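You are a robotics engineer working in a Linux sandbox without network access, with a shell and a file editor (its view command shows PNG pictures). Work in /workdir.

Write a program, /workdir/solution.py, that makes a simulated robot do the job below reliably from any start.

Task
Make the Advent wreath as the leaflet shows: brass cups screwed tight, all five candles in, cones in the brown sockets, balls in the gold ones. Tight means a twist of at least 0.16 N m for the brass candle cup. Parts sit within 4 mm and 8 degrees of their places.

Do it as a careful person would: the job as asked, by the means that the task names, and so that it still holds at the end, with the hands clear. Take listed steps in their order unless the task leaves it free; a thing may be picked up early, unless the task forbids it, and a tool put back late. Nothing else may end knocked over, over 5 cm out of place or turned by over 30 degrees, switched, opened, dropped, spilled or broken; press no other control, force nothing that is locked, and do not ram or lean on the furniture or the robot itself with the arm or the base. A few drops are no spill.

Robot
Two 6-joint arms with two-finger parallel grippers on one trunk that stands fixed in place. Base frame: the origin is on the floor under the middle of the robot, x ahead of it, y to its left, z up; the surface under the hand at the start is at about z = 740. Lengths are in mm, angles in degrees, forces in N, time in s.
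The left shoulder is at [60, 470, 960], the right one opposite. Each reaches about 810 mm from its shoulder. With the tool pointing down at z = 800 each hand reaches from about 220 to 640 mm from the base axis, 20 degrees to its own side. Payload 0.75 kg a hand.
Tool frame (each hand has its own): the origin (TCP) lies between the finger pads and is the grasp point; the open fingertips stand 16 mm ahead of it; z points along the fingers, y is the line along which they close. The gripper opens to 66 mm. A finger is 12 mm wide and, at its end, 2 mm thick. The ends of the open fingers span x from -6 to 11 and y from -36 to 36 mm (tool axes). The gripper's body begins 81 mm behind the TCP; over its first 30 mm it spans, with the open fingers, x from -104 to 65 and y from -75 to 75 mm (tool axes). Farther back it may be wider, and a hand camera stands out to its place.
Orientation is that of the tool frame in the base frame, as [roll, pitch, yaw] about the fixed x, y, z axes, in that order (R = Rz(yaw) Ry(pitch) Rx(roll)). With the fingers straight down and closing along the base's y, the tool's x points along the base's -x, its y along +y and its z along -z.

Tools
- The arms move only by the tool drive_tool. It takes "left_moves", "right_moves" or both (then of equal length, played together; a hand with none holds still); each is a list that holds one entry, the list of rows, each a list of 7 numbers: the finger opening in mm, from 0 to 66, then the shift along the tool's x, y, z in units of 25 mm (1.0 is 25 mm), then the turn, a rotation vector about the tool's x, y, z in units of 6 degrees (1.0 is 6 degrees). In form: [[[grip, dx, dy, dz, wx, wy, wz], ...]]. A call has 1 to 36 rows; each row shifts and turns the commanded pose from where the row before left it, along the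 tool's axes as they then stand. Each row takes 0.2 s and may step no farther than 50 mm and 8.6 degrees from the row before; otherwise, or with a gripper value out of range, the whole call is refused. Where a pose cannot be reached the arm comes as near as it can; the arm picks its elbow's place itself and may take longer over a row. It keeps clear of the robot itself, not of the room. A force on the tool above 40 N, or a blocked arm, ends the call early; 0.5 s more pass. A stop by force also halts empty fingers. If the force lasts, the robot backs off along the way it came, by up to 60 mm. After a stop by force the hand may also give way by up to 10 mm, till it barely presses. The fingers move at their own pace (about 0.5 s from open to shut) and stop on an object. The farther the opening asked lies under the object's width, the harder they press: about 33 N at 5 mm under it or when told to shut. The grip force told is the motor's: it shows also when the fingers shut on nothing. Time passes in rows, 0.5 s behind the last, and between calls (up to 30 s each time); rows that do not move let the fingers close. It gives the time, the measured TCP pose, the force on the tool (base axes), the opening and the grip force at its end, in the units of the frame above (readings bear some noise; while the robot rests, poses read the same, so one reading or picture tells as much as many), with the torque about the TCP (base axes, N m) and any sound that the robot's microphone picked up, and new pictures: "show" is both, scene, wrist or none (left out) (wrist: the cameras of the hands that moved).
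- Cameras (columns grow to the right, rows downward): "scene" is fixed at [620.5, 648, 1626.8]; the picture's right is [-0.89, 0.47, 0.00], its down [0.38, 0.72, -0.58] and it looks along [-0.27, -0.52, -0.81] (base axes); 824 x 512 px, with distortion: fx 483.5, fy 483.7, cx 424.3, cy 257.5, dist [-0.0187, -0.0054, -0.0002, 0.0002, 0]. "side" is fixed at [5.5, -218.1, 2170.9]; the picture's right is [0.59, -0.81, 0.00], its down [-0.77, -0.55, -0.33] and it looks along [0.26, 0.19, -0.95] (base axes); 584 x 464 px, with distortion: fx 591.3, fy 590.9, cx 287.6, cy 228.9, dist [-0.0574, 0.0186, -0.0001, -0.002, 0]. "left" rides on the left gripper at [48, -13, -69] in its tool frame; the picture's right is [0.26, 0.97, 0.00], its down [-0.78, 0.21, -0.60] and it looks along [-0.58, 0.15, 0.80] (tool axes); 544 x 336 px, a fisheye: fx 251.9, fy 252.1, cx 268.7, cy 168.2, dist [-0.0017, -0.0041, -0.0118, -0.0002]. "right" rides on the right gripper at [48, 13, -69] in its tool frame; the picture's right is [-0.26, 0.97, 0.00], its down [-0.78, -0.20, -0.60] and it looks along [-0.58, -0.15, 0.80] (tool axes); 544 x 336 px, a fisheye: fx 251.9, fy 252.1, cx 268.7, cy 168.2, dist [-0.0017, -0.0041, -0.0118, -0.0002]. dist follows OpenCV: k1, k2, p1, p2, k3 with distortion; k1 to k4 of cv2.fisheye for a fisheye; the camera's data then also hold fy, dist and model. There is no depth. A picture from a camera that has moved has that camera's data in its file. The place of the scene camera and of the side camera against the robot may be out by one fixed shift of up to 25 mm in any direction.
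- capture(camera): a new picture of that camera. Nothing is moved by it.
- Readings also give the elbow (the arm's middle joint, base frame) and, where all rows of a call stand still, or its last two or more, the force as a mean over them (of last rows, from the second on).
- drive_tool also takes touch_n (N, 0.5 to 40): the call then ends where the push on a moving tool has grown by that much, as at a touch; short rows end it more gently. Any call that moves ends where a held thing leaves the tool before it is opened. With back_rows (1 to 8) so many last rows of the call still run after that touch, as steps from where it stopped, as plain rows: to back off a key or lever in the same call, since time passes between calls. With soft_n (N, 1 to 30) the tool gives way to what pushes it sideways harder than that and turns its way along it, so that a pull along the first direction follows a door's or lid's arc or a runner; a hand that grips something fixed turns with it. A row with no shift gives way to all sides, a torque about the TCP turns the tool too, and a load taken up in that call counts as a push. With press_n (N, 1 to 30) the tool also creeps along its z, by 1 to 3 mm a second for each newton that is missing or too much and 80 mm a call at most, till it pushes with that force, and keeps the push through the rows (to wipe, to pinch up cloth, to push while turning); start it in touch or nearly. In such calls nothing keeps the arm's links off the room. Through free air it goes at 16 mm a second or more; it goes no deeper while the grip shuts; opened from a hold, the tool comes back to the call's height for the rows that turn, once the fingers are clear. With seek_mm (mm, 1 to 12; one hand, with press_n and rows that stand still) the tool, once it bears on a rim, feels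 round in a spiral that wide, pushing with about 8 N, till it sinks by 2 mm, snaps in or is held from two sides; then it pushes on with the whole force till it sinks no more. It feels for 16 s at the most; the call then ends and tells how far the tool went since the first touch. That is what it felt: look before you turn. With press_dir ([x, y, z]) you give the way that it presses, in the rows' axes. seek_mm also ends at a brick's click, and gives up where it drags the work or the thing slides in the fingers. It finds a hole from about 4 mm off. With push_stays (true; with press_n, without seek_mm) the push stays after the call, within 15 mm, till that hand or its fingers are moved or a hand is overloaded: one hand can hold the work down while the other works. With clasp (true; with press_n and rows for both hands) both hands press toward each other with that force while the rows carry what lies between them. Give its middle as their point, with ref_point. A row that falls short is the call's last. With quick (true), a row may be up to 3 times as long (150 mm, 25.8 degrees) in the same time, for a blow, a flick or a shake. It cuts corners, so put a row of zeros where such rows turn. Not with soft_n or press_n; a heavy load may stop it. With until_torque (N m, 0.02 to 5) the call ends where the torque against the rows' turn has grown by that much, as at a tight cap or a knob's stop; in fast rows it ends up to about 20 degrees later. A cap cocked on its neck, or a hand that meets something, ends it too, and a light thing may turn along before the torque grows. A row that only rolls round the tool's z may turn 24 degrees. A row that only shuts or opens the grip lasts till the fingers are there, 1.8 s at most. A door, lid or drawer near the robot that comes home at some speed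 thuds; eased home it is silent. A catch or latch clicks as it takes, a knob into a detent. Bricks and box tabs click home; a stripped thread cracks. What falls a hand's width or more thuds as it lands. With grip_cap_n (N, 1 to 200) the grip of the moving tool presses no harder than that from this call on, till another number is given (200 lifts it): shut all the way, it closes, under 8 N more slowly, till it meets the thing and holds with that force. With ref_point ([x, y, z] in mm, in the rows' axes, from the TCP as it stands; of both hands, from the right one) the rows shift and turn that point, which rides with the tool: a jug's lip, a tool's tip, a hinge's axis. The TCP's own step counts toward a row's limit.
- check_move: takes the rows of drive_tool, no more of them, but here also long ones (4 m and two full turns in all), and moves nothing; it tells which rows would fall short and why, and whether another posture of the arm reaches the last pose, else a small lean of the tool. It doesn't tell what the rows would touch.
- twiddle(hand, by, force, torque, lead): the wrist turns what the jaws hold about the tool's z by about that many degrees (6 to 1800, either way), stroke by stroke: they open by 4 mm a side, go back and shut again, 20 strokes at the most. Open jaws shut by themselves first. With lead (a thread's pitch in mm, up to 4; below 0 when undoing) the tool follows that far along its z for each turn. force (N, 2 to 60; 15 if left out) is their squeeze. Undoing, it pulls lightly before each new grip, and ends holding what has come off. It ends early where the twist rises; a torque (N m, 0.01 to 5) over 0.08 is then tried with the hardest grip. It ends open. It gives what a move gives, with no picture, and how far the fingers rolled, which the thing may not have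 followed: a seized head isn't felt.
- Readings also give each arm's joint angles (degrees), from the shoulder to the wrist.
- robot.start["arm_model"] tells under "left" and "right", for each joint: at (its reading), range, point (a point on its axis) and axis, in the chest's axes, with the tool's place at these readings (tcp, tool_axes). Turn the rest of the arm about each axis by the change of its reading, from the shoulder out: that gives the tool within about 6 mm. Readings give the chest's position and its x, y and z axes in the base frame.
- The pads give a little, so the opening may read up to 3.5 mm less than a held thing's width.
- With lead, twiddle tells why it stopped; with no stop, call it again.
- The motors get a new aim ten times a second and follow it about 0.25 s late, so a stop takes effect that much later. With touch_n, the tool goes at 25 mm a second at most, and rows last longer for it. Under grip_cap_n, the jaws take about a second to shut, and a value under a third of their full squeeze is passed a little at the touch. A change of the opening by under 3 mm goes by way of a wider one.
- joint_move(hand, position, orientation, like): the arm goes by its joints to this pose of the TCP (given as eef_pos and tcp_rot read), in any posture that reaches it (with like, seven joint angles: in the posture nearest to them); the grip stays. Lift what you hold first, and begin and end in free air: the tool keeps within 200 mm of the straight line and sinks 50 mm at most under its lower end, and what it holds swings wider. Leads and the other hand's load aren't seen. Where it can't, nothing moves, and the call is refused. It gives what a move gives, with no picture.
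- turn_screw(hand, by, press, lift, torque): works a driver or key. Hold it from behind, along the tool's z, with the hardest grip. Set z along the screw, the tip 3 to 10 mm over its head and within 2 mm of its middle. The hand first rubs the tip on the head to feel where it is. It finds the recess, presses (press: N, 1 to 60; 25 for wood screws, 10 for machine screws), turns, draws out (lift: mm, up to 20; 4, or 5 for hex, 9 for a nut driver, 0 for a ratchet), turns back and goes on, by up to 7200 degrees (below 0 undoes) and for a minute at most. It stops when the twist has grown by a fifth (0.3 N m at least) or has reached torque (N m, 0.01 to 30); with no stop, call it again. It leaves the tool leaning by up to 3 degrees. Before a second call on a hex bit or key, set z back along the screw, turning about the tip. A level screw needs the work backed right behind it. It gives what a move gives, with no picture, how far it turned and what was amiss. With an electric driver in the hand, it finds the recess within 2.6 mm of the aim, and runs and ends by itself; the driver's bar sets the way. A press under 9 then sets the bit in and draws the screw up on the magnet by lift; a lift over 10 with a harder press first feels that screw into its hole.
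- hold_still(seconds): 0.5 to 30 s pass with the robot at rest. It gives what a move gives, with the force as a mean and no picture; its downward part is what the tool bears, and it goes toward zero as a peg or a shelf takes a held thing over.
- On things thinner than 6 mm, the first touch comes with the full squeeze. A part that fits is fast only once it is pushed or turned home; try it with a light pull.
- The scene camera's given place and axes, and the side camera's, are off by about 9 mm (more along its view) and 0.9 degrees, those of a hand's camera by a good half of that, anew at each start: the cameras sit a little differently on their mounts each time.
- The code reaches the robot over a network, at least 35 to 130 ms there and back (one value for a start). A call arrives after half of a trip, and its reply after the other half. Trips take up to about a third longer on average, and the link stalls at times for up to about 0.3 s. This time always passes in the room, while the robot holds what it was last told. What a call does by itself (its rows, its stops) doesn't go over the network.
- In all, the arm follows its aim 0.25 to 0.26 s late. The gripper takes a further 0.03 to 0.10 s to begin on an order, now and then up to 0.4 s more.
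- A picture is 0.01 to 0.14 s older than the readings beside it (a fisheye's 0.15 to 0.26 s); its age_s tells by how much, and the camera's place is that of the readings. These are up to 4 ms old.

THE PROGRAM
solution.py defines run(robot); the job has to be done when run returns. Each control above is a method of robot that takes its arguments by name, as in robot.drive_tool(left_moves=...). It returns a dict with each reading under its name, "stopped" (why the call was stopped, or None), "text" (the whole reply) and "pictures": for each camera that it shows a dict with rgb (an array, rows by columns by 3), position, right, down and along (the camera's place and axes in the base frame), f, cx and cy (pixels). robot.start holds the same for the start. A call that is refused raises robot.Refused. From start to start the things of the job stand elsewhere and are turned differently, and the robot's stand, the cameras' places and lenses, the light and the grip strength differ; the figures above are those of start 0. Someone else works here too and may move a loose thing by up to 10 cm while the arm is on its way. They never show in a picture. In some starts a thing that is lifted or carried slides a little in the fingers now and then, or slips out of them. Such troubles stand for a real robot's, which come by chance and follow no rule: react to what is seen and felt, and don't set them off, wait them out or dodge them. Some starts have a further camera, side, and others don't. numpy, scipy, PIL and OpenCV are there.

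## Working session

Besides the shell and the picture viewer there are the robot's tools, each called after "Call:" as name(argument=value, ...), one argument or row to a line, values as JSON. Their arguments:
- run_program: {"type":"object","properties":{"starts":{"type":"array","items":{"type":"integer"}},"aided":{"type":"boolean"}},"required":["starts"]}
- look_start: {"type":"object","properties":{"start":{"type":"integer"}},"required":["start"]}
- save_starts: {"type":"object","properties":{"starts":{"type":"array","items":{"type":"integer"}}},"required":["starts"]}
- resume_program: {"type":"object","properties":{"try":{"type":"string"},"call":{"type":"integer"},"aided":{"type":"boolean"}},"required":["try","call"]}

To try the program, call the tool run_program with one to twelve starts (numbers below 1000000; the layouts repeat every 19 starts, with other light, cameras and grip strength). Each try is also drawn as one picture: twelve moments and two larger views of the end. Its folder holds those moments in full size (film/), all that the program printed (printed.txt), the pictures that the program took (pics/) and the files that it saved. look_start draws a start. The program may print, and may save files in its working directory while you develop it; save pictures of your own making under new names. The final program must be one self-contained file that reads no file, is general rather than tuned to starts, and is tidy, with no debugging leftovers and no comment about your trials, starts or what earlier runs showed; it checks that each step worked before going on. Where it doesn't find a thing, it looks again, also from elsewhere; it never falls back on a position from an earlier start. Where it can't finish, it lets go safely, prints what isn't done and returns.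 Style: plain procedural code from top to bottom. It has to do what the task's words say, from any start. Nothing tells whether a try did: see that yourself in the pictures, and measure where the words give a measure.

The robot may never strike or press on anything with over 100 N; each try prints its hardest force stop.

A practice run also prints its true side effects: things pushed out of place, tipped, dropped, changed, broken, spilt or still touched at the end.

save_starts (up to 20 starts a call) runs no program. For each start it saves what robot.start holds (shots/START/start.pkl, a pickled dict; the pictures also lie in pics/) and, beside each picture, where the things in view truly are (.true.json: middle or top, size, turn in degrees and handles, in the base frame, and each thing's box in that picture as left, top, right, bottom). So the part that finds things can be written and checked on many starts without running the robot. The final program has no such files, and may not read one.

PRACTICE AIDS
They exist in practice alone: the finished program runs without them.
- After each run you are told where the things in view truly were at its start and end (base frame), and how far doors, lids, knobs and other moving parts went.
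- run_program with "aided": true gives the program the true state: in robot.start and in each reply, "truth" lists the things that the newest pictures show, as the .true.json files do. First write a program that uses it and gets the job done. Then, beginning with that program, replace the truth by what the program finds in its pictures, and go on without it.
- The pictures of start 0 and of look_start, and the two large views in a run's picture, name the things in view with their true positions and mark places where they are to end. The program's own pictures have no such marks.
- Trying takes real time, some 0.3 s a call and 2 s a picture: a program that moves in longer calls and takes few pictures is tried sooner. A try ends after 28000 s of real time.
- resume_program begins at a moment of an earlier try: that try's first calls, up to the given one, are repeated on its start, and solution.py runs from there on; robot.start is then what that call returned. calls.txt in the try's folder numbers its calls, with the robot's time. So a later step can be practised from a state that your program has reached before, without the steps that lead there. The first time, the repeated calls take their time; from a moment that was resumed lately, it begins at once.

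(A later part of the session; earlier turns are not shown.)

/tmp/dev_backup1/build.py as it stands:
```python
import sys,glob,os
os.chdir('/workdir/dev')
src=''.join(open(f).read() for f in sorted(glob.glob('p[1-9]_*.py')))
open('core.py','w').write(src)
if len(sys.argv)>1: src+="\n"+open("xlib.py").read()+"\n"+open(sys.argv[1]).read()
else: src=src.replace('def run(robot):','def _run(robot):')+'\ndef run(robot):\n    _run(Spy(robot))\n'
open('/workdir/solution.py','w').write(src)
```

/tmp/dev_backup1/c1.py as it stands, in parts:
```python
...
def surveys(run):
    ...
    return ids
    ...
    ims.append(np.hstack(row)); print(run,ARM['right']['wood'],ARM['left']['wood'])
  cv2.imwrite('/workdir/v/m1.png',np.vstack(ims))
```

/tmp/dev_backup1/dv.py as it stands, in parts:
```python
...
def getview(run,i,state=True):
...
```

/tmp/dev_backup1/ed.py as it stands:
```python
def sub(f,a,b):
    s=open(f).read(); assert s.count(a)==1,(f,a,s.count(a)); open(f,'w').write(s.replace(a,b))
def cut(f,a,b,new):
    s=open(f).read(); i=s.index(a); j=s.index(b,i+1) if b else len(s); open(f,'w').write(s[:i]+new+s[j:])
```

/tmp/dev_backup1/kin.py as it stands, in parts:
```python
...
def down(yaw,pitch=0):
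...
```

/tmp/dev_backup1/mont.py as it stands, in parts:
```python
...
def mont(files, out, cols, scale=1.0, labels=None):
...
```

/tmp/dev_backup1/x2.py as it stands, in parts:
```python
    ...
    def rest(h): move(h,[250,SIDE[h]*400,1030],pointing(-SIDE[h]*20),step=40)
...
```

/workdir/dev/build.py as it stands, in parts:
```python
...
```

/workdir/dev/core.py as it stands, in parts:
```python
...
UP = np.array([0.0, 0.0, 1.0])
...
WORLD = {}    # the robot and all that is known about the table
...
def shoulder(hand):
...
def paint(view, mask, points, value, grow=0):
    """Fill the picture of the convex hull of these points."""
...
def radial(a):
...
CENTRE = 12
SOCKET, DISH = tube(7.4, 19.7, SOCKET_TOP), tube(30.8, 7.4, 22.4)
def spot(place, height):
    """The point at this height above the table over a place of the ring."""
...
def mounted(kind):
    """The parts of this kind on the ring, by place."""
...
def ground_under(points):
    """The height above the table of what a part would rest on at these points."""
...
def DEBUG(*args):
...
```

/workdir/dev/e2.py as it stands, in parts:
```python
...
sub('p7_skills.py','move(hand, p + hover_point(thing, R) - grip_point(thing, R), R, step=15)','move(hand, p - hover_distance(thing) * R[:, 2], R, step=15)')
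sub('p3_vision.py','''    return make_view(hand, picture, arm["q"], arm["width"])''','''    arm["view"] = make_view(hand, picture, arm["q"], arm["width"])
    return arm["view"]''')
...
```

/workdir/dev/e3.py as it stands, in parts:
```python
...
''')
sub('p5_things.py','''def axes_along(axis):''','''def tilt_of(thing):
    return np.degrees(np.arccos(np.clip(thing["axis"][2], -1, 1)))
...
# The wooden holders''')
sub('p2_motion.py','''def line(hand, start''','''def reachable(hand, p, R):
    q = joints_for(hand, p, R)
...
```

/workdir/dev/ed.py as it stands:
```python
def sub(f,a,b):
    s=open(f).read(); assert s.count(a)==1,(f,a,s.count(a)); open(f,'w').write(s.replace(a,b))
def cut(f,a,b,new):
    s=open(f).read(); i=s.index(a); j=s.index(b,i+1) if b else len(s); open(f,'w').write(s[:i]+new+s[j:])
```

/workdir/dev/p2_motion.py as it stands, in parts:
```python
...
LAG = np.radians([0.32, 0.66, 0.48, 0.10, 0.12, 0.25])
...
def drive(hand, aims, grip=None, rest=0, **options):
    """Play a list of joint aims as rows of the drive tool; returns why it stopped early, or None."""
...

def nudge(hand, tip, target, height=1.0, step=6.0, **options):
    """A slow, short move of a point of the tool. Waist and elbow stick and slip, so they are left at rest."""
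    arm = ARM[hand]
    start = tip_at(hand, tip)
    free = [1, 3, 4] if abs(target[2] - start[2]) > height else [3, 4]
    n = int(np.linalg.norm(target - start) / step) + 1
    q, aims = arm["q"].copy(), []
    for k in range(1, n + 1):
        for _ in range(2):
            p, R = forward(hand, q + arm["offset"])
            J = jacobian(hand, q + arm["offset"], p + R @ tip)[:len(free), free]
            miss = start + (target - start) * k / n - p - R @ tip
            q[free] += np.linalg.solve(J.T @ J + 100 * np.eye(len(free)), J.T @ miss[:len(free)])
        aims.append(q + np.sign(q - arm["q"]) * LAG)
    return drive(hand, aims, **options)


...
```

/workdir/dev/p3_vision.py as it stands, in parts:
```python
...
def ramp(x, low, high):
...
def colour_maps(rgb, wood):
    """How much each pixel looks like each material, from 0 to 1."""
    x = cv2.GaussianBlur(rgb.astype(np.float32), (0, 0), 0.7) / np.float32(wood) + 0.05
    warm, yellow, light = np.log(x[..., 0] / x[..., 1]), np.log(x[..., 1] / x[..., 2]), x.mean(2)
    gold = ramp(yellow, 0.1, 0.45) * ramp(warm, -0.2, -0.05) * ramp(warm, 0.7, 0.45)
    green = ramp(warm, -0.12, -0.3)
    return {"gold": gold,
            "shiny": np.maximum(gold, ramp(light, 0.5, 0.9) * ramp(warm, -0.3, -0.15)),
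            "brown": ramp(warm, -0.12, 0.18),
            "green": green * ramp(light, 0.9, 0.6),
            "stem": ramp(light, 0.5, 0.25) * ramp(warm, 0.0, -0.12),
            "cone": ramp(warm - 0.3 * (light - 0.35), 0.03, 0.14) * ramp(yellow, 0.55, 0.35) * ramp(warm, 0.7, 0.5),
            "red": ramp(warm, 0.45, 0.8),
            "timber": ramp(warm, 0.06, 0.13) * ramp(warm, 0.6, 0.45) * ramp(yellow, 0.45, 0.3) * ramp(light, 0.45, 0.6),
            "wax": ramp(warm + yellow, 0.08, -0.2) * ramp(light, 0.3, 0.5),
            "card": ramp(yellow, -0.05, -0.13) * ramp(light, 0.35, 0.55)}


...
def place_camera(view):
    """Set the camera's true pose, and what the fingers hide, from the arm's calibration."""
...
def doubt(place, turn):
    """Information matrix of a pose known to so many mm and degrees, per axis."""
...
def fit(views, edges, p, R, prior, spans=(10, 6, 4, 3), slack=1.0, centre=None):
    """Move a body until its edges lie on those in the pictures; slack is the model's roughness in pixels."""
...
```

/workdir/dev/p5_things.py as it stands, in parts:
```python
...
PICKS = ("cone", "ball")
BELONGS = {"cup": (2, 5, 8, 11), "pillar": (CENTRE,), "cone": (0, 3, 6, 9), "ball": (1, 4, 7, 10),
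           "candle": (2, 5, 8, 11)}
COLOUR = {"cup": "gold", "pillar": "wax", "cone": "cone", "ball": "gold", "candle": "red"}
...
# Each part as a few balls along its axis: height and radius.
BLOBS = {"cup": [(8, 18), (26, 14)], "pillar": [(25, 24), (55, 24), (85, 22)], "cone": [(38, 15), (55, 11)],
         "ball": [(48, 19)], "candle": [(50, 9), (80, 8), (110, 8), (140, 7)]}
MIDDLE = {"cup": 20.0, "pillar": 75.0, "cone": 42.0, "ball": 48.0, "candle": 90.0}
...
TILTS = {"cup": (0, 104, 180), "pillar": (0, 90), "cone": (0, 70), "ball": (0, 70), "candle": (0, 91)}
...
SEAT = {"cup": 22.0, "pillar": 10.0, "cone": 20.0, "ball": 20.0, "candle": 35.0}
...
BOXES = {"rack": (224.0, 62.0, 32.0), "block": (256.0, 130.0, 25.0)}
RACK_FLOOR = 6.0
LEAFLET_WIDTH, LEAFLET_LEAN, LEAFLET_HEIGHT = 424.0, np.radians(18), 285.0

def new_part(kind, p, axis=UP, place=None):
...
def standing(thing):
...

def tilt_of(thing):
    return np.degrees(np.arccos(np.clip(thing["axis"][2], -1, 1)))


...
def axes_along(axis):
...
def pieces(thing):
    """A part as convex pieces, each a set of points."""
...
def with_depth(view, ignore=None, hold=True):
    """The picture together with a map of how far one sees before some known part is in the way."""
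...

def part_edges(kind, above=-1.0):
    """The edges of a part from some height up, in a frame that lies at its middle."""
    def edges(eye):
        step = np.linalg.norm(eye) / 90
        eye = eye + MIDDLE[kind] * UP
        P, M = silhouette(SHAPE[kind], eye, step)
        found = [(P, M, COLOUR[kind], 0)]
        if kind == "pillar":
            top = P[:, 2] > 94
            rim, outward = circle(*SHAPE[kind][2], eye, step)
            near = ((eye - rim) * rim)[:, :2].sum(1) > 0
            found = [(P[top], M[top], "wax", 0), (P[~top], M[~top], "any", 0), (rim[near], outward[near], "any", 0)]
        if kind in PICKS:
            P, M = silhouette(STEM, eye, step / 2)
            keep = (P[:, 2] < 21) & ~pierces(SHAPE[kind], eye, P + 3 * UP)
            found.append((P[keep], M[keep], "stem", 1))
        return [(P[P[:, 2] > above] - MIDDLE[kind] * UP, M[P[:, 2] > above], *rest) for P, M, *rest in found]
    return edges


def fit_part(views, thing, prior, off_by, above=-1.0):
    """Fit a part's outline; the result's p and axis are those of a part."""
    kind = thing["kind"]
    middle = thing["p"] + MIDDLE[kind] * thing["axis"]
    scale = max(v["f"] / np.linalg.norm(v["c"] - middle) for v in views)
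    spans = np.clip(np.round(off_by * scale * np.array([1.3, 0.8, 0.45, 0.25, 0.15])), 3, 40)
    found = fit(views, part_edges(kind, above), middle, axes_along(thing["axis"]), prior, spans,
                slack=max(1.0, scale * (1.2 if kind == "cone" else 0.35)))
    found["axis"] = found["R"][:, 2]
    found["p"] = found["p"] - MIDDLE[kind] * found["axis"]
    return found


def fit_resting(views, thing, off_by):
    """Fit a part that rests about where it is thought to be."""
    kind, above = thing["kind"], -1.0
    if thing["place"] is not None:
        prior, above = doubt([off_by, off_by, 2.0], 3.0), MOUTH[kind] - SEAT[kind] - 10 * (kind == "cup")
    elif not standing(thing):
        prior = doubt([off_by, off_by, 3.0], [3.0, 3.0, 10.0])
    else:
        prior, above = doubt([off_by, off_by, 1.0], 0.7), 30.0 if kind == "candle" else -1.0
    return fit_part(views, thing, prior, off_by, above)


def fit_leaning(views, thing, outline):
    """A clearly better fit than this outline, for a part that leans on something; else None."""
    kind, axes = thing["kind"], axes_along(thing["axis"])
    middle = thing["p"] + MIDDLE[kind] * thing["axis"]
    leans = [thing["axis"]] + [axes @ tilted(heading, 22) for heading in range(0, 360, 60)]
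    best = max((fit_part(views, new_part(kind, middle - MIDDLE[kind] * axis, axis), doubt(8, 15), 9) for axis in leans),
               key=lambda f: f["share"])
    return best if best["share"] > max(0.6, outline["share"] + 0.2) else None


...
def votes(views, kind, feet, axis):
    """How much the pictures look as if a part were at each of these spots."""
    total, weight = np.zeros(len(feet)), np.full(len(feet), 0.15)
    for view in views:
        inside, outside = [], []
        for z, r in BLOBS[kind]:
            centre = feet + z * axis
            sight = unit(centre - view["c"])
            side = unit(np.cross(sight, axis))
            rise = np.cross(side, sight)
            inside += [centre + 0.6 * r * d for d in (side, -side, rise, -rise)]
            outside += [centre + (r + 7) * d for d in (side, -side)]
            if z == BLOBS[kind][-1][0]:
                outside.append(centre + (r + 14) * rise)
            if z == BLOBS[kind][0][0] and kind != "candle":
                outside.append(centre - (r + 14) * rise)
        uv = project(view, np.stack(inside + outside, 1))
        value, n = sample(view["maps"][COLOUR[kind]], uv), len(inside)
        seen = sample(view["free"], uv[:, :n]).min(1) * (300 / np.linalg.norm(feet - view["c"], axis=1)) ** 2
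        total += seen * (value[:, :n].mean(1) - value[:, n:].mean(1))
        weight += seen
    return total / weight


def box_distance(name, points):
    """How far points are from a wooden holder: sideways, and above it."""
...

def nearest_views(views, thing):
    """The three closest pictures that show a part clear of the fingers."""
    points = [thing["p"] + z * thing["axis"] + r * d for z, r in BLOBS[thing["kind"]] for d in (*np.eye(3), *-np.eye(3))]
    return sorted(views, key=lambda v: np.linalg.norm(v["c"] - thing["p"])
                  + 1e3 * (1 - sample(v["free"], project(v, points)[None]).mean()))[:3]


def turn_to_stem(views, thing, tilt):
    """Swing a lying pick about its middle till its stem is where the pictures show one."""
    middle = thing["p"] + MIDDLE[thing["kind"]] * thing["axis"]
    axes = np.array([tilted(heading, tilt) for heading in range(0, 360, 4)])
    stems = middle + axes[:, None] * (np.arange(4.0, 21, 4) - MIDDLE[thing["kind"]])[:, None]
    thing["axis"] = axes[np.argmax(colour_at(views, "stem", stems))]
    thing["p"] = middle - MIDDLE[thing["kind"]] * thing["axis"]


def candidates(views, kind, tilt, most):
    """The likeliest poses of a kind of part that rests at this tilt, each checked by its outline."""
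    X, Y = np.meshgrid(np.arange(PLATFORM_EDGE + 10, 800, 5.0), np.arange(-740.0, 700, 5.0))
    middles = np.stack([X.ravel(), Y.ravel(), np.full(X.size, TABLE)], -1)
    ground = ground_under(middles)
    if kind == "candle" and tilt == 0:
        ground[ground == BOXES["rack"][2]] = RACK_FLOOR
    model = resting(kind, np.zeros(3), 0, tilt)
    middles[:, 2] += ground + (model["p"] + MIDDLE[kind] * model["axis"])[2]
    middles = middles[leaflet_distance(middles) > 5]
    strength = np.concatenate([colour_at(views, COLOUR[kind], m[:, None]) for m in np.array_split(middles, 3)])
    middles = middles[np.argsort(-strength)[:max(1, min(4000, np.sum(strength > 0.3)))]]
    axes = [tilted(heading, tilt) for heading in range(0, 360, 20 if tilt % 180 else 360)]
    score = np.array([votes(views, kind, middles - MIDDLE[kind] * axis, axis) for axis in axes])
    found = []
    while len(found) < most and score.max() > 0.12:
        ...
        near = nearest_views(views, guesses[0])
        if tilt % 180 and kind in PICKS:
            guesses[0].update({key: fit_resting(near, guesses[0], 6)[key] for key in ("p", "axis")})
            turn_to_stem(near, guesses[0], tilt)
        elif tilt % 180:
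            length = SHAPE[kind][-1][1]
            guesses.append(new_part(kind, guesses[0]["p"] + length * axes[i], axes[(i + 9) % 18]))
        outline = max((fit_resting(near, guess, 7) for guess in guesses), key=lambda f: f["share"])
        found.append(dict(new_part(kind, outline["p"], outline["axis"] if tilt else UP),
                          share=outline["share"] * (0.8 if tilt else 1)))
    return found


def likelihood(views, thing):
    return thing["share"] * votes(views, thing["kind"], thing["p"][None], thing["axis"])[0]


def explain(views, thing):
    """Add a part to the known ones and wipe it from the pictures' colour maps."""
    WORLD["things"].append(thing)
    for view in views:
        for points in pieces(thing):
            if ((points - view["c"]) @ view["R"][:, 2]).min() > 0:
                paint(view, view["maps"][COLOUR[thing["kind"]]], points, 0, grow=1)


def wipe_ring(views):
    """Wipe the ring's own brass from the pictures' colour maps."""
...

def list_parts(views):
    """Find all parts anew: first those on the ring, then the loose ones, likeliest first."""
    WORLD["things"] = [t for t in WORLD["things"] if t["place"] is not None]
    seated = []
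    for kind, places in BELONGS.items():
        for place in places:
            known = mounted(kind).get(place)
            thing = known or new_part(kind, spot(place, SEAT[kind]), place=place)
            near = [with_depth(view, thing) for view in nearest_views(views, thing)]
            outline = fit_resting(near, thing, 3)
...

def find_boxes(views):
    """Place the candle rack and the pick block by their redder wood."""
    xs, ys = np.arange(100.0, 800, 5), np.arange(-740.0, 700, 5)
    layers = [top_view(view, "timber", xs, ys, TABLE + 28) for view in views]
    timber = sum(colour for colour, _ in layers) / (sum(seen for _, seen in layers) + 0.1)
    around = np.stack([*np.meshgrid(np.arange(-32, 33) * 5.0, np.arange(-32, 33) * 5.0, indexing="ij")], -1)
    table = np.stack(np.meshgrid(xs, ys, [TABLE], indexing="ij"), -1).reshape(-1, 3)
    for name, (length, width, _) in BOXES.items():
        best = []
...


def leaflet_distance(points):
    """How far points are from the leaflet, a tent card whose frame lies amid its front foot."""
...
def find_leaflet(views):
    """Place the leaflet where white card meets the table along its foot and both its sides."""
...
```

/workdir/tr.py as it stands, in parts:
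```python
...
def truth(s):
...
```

```bash
cd /workdir/dev; cat > e4.py <<'E'
from ed import *
# --- motion
sub('p2_motion.py','def nudge(hand, tip, target, height=1.0, step=6.0, **options):\n    """A slow, short move of a point of the tool. Waist and elbow stick and slip, so they are left at rest."""',
 'def nudge(hand, tip, target, height=1.0, step=6.0, push=0.0):\n    """A slow, short move of a point of the tool, the shoulder pushing so many mm further down.\n    Waist and elbow stick and slip, so they are left at rest."""')
sub('p2_motion.py','        aims.append(q + np.sign(q - arm["q"]) * LAG)\n    return drive(hand, aims, **options)',
 '        aims.append(q + np.sign(q - arm["q"]) * LAG)\n    aims[-1][1] += push / np.linalg.norm((start - shoulder(hand))[:2])\n    return drive(hand, aims)')
# --- vision
sub('p3_vision.py','''            "red": ramp(warm, 0.45, 0.8),\n''','''            "red": ramp(warm, 0.45, 0.8),\n            "rose": ramp(warm - 0.6 * yellow, 0.04, 0.22),\n''')
f='p5_things.py'
sub(f,'RACK_FLOOR = 6.0\n','HOLE_FLOOR = 5.5\n')
sub(f,'def part_edges(kind, above=-1.0):','def part_edges(kind, above, material):')
sub(f,'found = [(P, M, COLOUR[kind], 0)]','found = [(P, M, material, 0)]')
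sub(f,'def fit_part(views, thing, prior, off_by, above=-1.0):','def fit_part(views, thing, prior, off_by, above=-1.0, material=None):')
sub(f,'fit(views, part_edges(kind, above), middle,','fit(views, part_edges(kind, above, material or COLOUR[kind]), middle,')
sub(f,'''        prior, above = doubt([off_by, off_by, 1.0], 0.7), 30.0 if kind == "candle" else -1.0''',
 '''        prior, above = doubt([off_by, off_by, 1.0], 0.7), 30.0 if kind == "candle" else 24.0 if in_block(thing) else -1.0''')
sub(f,'''def nearest_views(''','''def in_block(thing):
    """Whether this is a pick that stands in one of the block's holes."""
    return (thing["kind"] in PICKS and standing(thing) and "block" in WORLD["boxes"]
            and box_distance("block", thing["p"][None])[0][0] < 0)


def nearest_views(''')
sub(f,'''    if kind == "candle" and tilt == 0:
        ground[ground == BOXES["rack"][2]] = RACK_FLOOR
''','''    if tilt == 0 and kind in ("candle", *PICKS):
        ground[ground == BOXES["block" if kind in PICKS else "rack"][2]] = HOLE_FLOOR
''')
sub(f,'''        found.append(dict(new_part(kind, outline["p"], outline["axis"] if tilt else UP),
                          share=outline["share"] * (0.8 if tilt else 1)))
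    return found
''','''        found.append(dict(new_part(kind, outline["p"], outline["axis"] if tilt else UP),
                          share=outline["share"] * (0.85 if tilt else 1)))
    return [t for t in found if leaflet_distance(middle_of(t)) > BLOBS[kind][0][1] / 2]
''')
sub(f,'''def tilt_of(thing):''','''def middle_of(thing):
    return thing["p"] + MIDDLE[thing["kind"]] * thing["axis"]


def tilt_of(thing):''')
sub(f,'''    kind = thing["kind"]
    middle = thing["p"] + MIDDLE[kind] * thing["axis"]
    scale''','''    kind, middle = thing["kind"], middle_of(thing)
    scale''')
sub(f,'''    kind, axes = thing["kind"], axes_along(thing["axis"])
    middle = thing["p"] + MIDDLE[kind] * thing["axis"]
''','''    kind, middle, axes = thing["kind"], middle_of(thing), axes_along(thing["axis"])
''')
sub(f,'''    middle = thing["p"] + MIDDLE[thing["kind"]] * thing["axis"]
    axes = np.array([tilted''','''    middle = middle_of(thing)
    axes = np.array([tilted''')
cut(f,'def likelihood(','def explain(','''def likelihood(views, thing):
    return ramp(thing["share"], 0.15, 0.8) * votes(views, thing["kind"], thing["p"][None], thing["axis"])[0]


''')
cut(f,'def list_parts(','def find_boxes(','''def list_seated(views):
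    """Check every place of the ring for its part; one that leans there is a loose part."""
    WORLD["things"] = [t for t in WORLD["things"] if t["place"] is not None]
    seated = []
    for kind, places in BELONGS.items():
        for place in places:
            known = mounted(kind).get(place)
            thing = known or new_part(kind, spot(place, SEAT[kind]), place=place)
            near = [with_depth(view, thing) for view in nearest_views(views, thing)]
            outline = fit_resting(near, thing, 3)
            thing["share"] = outline["share"]
            DEBUG('seated?', kind, place, known is not None, outline, likelihood(views, thing), outline['p'] - thing['p'], tilt_of(outline))
            if (kind == "cup" and thing["home"]) or likelihood(views, thing) > (0.08 if known else 0.3):
                leaning = None if thing["home"] else fit_leaning(near, thing, outline)
                seated.append(new_part(kind, leaning["p"], leaning["axis"]) if leaning and tilt_of(leaning) > 10 else thing)
    WORLD["things"] = []
    for thing in seated:
        explain(views, thing)
    wipe_ring(views)


def list_loose(views, tilts, least):
    """Add the parts that are still missing, likeliest first, as far as they are this likely."""
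    views = [with_depth(view) for view in views]
    missing = {kind: len(places) - sum(t["kind"] == kind for t in WORLD["things"]) for kind, places in BELONGS.items()}
    found = [c for kind, n in missing.items() if n > 0 for tilt in TILTS[kind][:tilts]
             for c in candidates(views, kind, tilt, n + 4)]
    while found:
        scores = [likelihood(views, c) for c in found]
        thing = found.pop(int(np.argmax(scores)))
        if max(scores) < least:
            break
        if thing["share"] < 0.55:
            leaning = fit_leaning(nearest_views(views, thing), thing, thing)
            thing.update({key: leaning[key] for key in ("p", "axis")} if leaning else {})
        DEBUG('part', thing['kind'], thing['p'], thing['axis'], thing['share'], max(scores))
        explain(views, thing)
        missing[thing["kind"]] -= 1
        found = [c for c in found if missing[c["kind"]]]


''')
sub(f,'''    list_parts(views)
''','''    list_seated(views)
    list_loose(views, 1, 0.55)
    list_loose(views, 3, 0.07)
''')
E
python3 e4.py; python3 build.py; cat > s1.py <<'E'
from c1 import *
import time
V='-v' in sys.argv
def D(*a):
    if a[0] in ('part',) and (V or a[5]<0.55): print('  ',*[np.round(x,2) if isinstance(x,(float,np.floating)) else x for x in a[1:]])
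core.DEBUG=D
for run in [a for a in sys.argv[1:] if a[0]!='-']:
    run,_,k=run.partition(':'); k=int(k or 0)
    s=int(run.split('start')[1])%19; T=truth(s); print(run,k)
    ids=[i for i in dict.fromkeys(surveys(run))][12*k:12*k+12]
    vs=[getview(run,i) for i in ids]
    if not k: WORLD.update(things=[],boxes={})
    vs=[place_camera(v) for v in vs]
    t=time.time(); find_leaflet(vs); find_boxes(vs); t1=time.time(); list_seated(vs); list_loose(vs,1,.55); list_loose(vs,3,.07); print(' time %.0f %.0f'%(t1-t,time.time()-t1),[ (t['kind'],t['place']) for t in WORLD['things'] if t['place'] is not None])
    if not k: print(' miss',[(t['name'][:9],t['centre']) for t in T if 'ring' not in t['name'] and min(np.linalg.norm((u['p']+30*u['axis'])[:2]-t['centre'][:2]) for u in WORLD['things'])>12])
E
python3 s1.py 016_start{0,1,2,3} > /tmp/a.txt & python3 s1.py 016_start{4,5,6,7}; wait; cat /tmp/a.txt
```

```text
unused ['_time', 'slices', 'SOUNDS']
016_start4 0
 time 3 6 []
 miss []
016_start5 0
   candle [ 514.93 -318.2   745.56] [0. 0. 1.] 0.54 0.53
   ball [312.95 162.64 741.33] [ 0.01 -0.94  0.35] 0.53 0.53
   pillar [ 288.9  -606.99  740.29] [0. 0. 1.] 0.55 0.27
 time 4 15 []
 miss []
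016_start6 0
   ball [489.94 281.2  740.02] [0. 0. 1.] 0.51 0.52
   pillar [ 367.76 -411.69  738.42] [0. 0. 1.] 0.88 0.43
   cup [ 205.88 -275.25  739.83] [0. 0. 1.] 0.52 0.41
 time 4 16 []
 miss [('gold ball', [477.0, 511.0, 774.0]), ('pine cone', [257.0, 513.0, 775.0]), ('pine cone', [344.0, 485.0, 775.0]), ('pine cone', [597.0, 417.0, 775.0])]
016_start7 0
   pillar [ 493.   -376.05  739.61] [0. 0. 1.] 0.88 0.49
 time 4 10 []
 miss []
016_start0 0
   cone [223.77 221.58 740.45] [0. 0. 1.] 0.57 0.48
   pillar [ 378.65 -415.39  737.91] [0. 0. 1.] 0.88 0.48
 time 4 13 []
 miss []
016_start1 0
   pillar [ 386.13 -480.96  739.07] [0. 0. 1.] 0.84 0.4
 time 4 11 []
 miss []
016_start2 0
   cone [591.91 305.51 739.94] [0. 0. 1.] 0.57 0.52
   cone [534.15 277.42 740.12] [0. 0. 1.] 0.51 0.49
   pillar [ 677.25 -442.21  738.78] [0. 0. 1.] 0.86 0.31
 time 4 14 []
 miss [('brass can', [356.0, -524.0, 758.0]), ('red candl', [518.0, -445.0, 821.0]), ('white pil', [667.0, -452.0, 790.0])]
016_start3 0
   cup [ 256.86 -329.97  739.77] [0. 0. 1.] 0.54 0.37
   pillar [297.32 -60.02 759.83] [0. 0. 1.] 0.5 0.1
 time 4 13 []
 miss [('white pil', [610.0, -386.0, 790.0])]
```

```bash
cd /workdir/dev; cat > e5.py <<'E'
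from ed import *
f='p5_things.py'
cut(f,'def explain(','def list_seated(','''def wipe(views, material, points):
    """Take a convex thing that is accounted for out of the pictures' colour maps."""
    for view in views:
        if ((points - view["c"]) @ view["R"][:, 2]).min() > 0:
            paint(view, view["maps"][material], points, 0, grow=1)


def explain(views, thing):
    """Add a part to the known ones."""
    WORLD["things"].append(thing)
    for points in pieces(thing):
        wipe(views, COLOUR[thing["kind"]], points)


def wipe_fittings(views):
    """Wipe out the ring's own brass and the leaflet's white card."""
    rim = radial(np.arange(10) * np.pi / 5)
    for place, radius, top in [(CENTRE, *DISH[2])] + [(k, *SOCKET[2]) for k in BELONGS["ball"]]:
        wipe(views, "gold", np.vstack([spot(place, z) + radius * rim for z in (top - 15, top)]))
    p, R = WORLD["leaflet"]
    tile = np.array([(z * np.tan(LEAFLET_LEAN), y, z) for z in (-5, 55) for y in (-60, 60)])
    for y in (-160, -55, 55, 160):
        for z in range(0, 250, 55):
            wipe(views, "wax", p + (tile + (z * np.tan(LEAFLET_LEAN), y, z)) @ R.T)


''')
sub(f,'    wipe_ring(views)\n','')
sub(f,'    list_seated(views)\n','    list_seated(views)\n    wipe_fittings(views)\n')
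sub('s1.py','list_seated(vs);','list_seated(vs); wipe_fittings(vs);')
E
python3 e5.py; python3 build.py; python3 s1.py 016_start{3,3:1,3:2} 014_start5:2 > /tmp/a.txt & python3 s1.py 016_start{5:1,6:2,0:2,4:1}; wait; cat /tmp/a.txt
```

```text
unused ['SOUNDS', 'slices', '_time']
016_start5 1
 time 4 6 [('cup', 2), ('cup', 5), ('cup', 8), ('cup', 11), ('pillar', 12), ('cone', 0), ('cone', 3), ('cone', 6), ('cone', 9), ('ball', 1), ('ball', 7), ('ball', 10)]
016_start6 2
   pillar [411.05  81.63 787.5 ] [-0.49 -0.87  0.  ] 0.47 0.32
 time 4 11 [('cup', 2), ('cup', 5), ('cup', 8), ('cup', 11), ('cone', 0), ('cone', 3), ('cone', 6), ('cone', 9), ('ball', 1), ('ball', 4), ('ball', 7), ('ball', 10)]
016_start0 2
   pillar [399.5   91.54 775.04] [-0.71 -0.7  -0.08] 0.53 0.37
 time 4 11 [('cup', 2), ('cup', 5), ('cup', 8), ('cup', 11), ('cone', 0), ('cone', 3), ('cone', 6), ('cone', 9), ('ball', 1), ('ball', 4), ('ball', 7), ('ball', 10)]
016_start4 1
 time 5 7 [('cup', 2), ('cup', 5), ('cup', 8), ('cup', 11), ('pillar', 12), ('cone', 0), ('cone', 3), ('cone', 6), ('cone', 9), ('ball', 1), ('ball', 10)]
016_start3 0
   cup [ 256.86 -329.97  739.77] [0. 0. 1.] 0.54 0.37
   pillar [303.1  -44.85 759.9 ] [0. 0. 1.] 0.46 0.14
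 time 4 13 []
 miss [('white pil', [610.0, -386.0, 790.0])]
016_start3 1
   pillar [342.49 -78.72 740.03] [0. 0. 1.] 0.46 0.13
 time 4 10 [('cup', 2), ('cup', 5), ('cup', 8), ('cup', 11)]
016_start3 2
   pillar [ 612.11 -386.02  739.76] [0. 0. 1.] 0.63 0.17
 time 4 12 [('cup', 2), ('cup', 5), ('cup', 8), ('cup', 11)]
014_start5 2
   ball [548.12  33.37 741.23] [0.68 0.64 0.34] 0.44 0.4
   pillar [ 289.91 -606.59  739.77] [0. 0. 1.] 0.83 0.32
 time 4 14 [('ball', 10)]
```

```bash
cd /workdir/dev; cat > k5.py <<'E'
from c1 import *
core.DEBUG=lambda *a:None
run='016_start3'
ids=[i for i in dict.fromkeys(surveys(run))][:12]
vs=[getview(run,i) for i in ids]; WORLD.update(things=[],boxes={}); vs=[place_camera(v) for v in vs]
find_leaflet(vs); find_boxes(vs); list_seated(vs); wipe_fittings(vs); list_loose(vs,1,.55)
dv=[with_depth(v) for v in vs]
for c in candidates(dv,'pillar',0,8): print(c['p'],c['share'],likelihood(dv,c))
P=np.array([610,-386,740.]); print(votes(dv,'pillar',P[None],UP), ground_under(P[None]), WORLD['boxes']['rack'][0],[ (v['id'],votes([v],'pillar',P[None],UP).round(2)) for v in dv if votes([v],'pillar',P[None],UP)[0]!=0])
mont([np.repeat(v['maps']['wax'][...,None]*255,3,2).astype(np.uint8) for v in vs[6:]],'/workdir/v/m1.png',3,1,[str(v['id']) for v in vs[6:]])
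E
python3 k5.py
```

```text
[303.1  -44.85 759.9 ] 0.45907473309608543 0.1365869360683596
[ 623.92 -383.71  740.04] 0.31203007518796994 0.09601027878994764
[220.71 265.11 740.  ] 0.20540540540540542 0.029837788362040547
[215.44 340.33 739.99] 0.1951219512195122 0.01954287069097404
[260.71 447.52 739.96] 0.23183391003460208 0.018848616529208533
[254.49 144.04 740.  ] 0.31640625 0.03689544607477261
[248.09 319.33 739.97] 0.3147632311977716 0.041587660092814234
[363.41 -60.84 740.18] 0.30115830115830117 0.057485627688216606
[0.25] [0.] [ 500. -360.  740.] [(27, array([0.25])), (28, array([0.25])), (29, array([0.1]))]
```

View /workdir/v/m1.png

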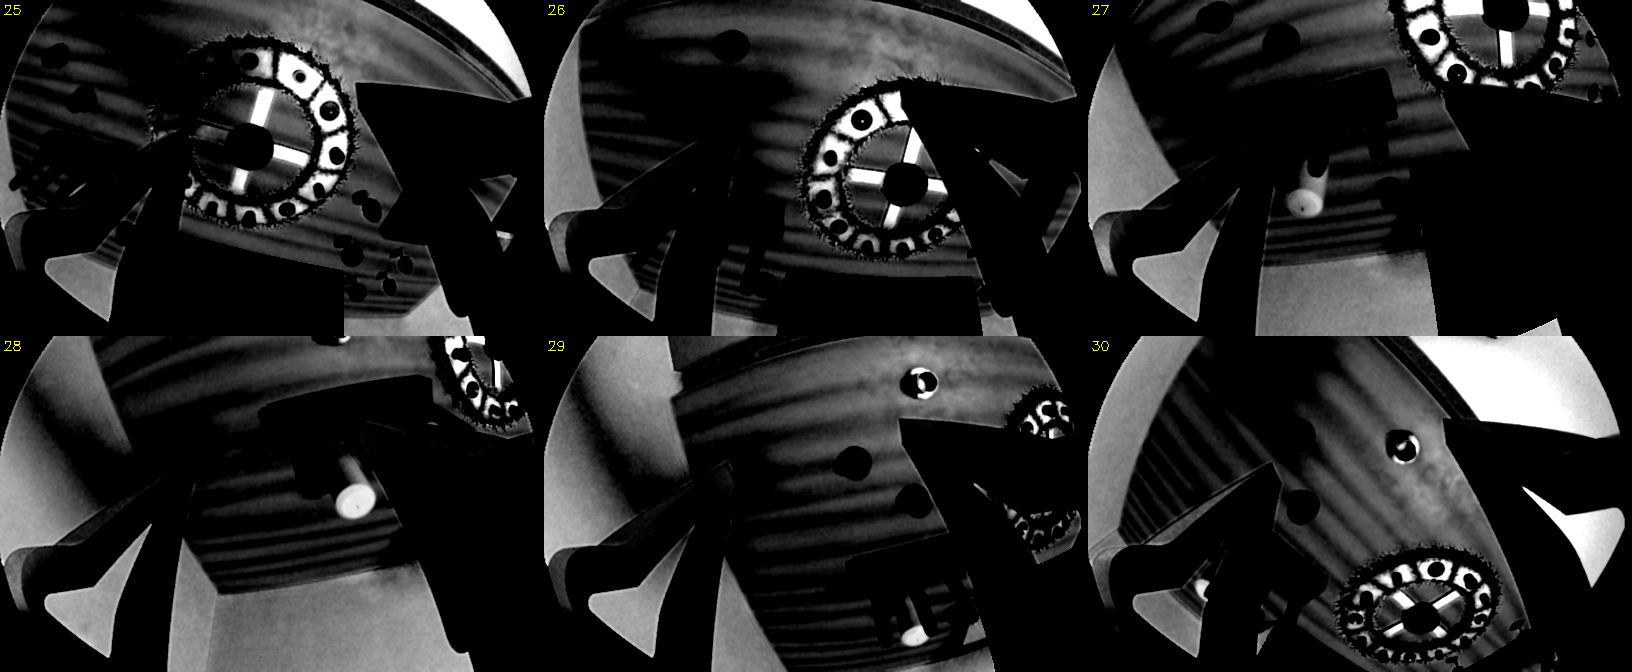

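```bash
cd /workdir/dev; cat > e6.py <<'E'
from ed import *
f='p5_things.py'
sub('p3_vision.py','"wax": ramp(warm + yellow, 0.08, -0.2) * ramp(light, 0.3, 0.5),','"wax": ramp(warm + yellow, 0.08, -0.2) * ramp(light, 0.3, 0.5) * ramp(warm, -0.3, -0.2),')
sub(f,'[(25, 24), (55, 24), (85, 22)]','[(25, 24), (60, 24), (94, 20)]')
sub(f,'''    total, weight = np.zeros(len(feet)), np.full(len(feet), 0.15)
''','''    total, weight = np.zeros(len(feet)), np.full(len(feet), 0.15)
    blobs = BLOBS[kind][-1:] if kind == "pillar" and axis[2] > 0.95 else BLOBS[kind]    # its sides are in shade
''')
sub(f,'        for z, r in BLOBS[kind]:\n            centre','        for z, r in blobs:\n            centre')
sub(f,'if z == BLOBS[kind][-1][0]:','if z == blobs[-1][0]:')
sub(f,'if z == BLOBS[kind][0][0] and kind','if z == blobs[0][0] and kind')
E
python3 e6.py; python3 build.py; python3 k5.py | head -4;  python3 s1.py 016_start{3,3:1,3:2,2,6} > /tmp/a.txt & python3 s1.py 016_start{5,6:2,0:2,1,0}; wait; cat /tmp/a.txt | grep -v time
```

```text
unused ['slices', 'SOUNDS', '_time']
[ 611.6  -385.8   740.58] 0.5854545454545454 0.3711027839586062
[299.   -51.59 759.95] 0.3795620437956204 0.1357447215514125
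[218.58 176.73 740.03] 0.09545454545454546 0.0
[225.06 233.94 739.97] 0.12608695652173912 0.0
016_start5 0
   candle [ 514.93 -318.2   745.56] [0. 0. 1.] 0.54 0.53
   ball [312.95 162.64 741.33] [ 0.01 -0.94  0.35] 0.53 0.53
   pillar [ 288.87 -606.89  740.34] [0. 0. 1.] 0.53 0.25
 time 4 14 []
 miss []
016_start6 2
   pillar [361.08  -8.1  788.41] [ 0.49  0.87 -0.02] 0.47 0.29
 time 3 9 [('cup', 2), ('cup', 5), ('cup', 8), ('cup', 11), ('cone', 0), ('cone', 3), ('cone', 6), ('cone', 9), ('ball', 1), ('ball', 4), ('ball', 7), ('ball', 10)]
016_start0 2
   pillar [399.41  91.75 776.68] [-0.71 -0.7  -0.11] 0.57 0.39
 time 4 8 [('cup', 2), ('cup', 5), ('cup', 8), ('cup', 11), ('cone', 0), ('cone', 3), ('cone', 6), ('cone', 9), ('ball', 1), ('ball', 4), ('ball', 7), ('ball', 10)]
016_start1 0
 time 3 6 []
 miss []
016_start0 0
   cone [223.77 221.58 740.45] [0. 0. 1.] 0.57 0.48
 time 3 9 []
 miss []
016_start3 0
   cup [ 256.86 -329.97  739.77] [0. 0. 1.] 0.54 0.37
   pillar [ 611.6  -385.8   740.58] [0. 0. 1.] 0.59 0.37
 miss []
016_start3 1
   pillar [ 611.66 -389.1   739.24] [0. 0. 1.] 0.86 0.49
016_start3 2
   pillar [ 611.99 -386.06  739.83] [0. 0. 1.] 0.63 0.38
016_start2 0
   cone [591.91 305.51 739.94] [0. 0. 1.] 0.57 0.52
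   cone [534.15 277.42 740.12] [0. 0. 1.] 0.51 0.49
 miss [('brass can', [356.0, -524.0, 758.0]), ('red candl', [518.0, -445.0, 821.0]), ('white pil', [667.0, -452.0, 790.0])]
016_start6 0
   ball [489.94 281.2  740.02] [0. 0. 1.] 0.51 0.52
   cup [ 205.88 -275.25  739.83] [0. 0. 1.] 0.52 0.41
 miss [('gold ball', [477.0, 511.0, 774.0]), ('pine cone', [257.0, 513.0, 775.0]), ('pine cone', [344.0, 485.0, 775.0]), ('pine cone', [597.0, 417.0, 775.0])]
```

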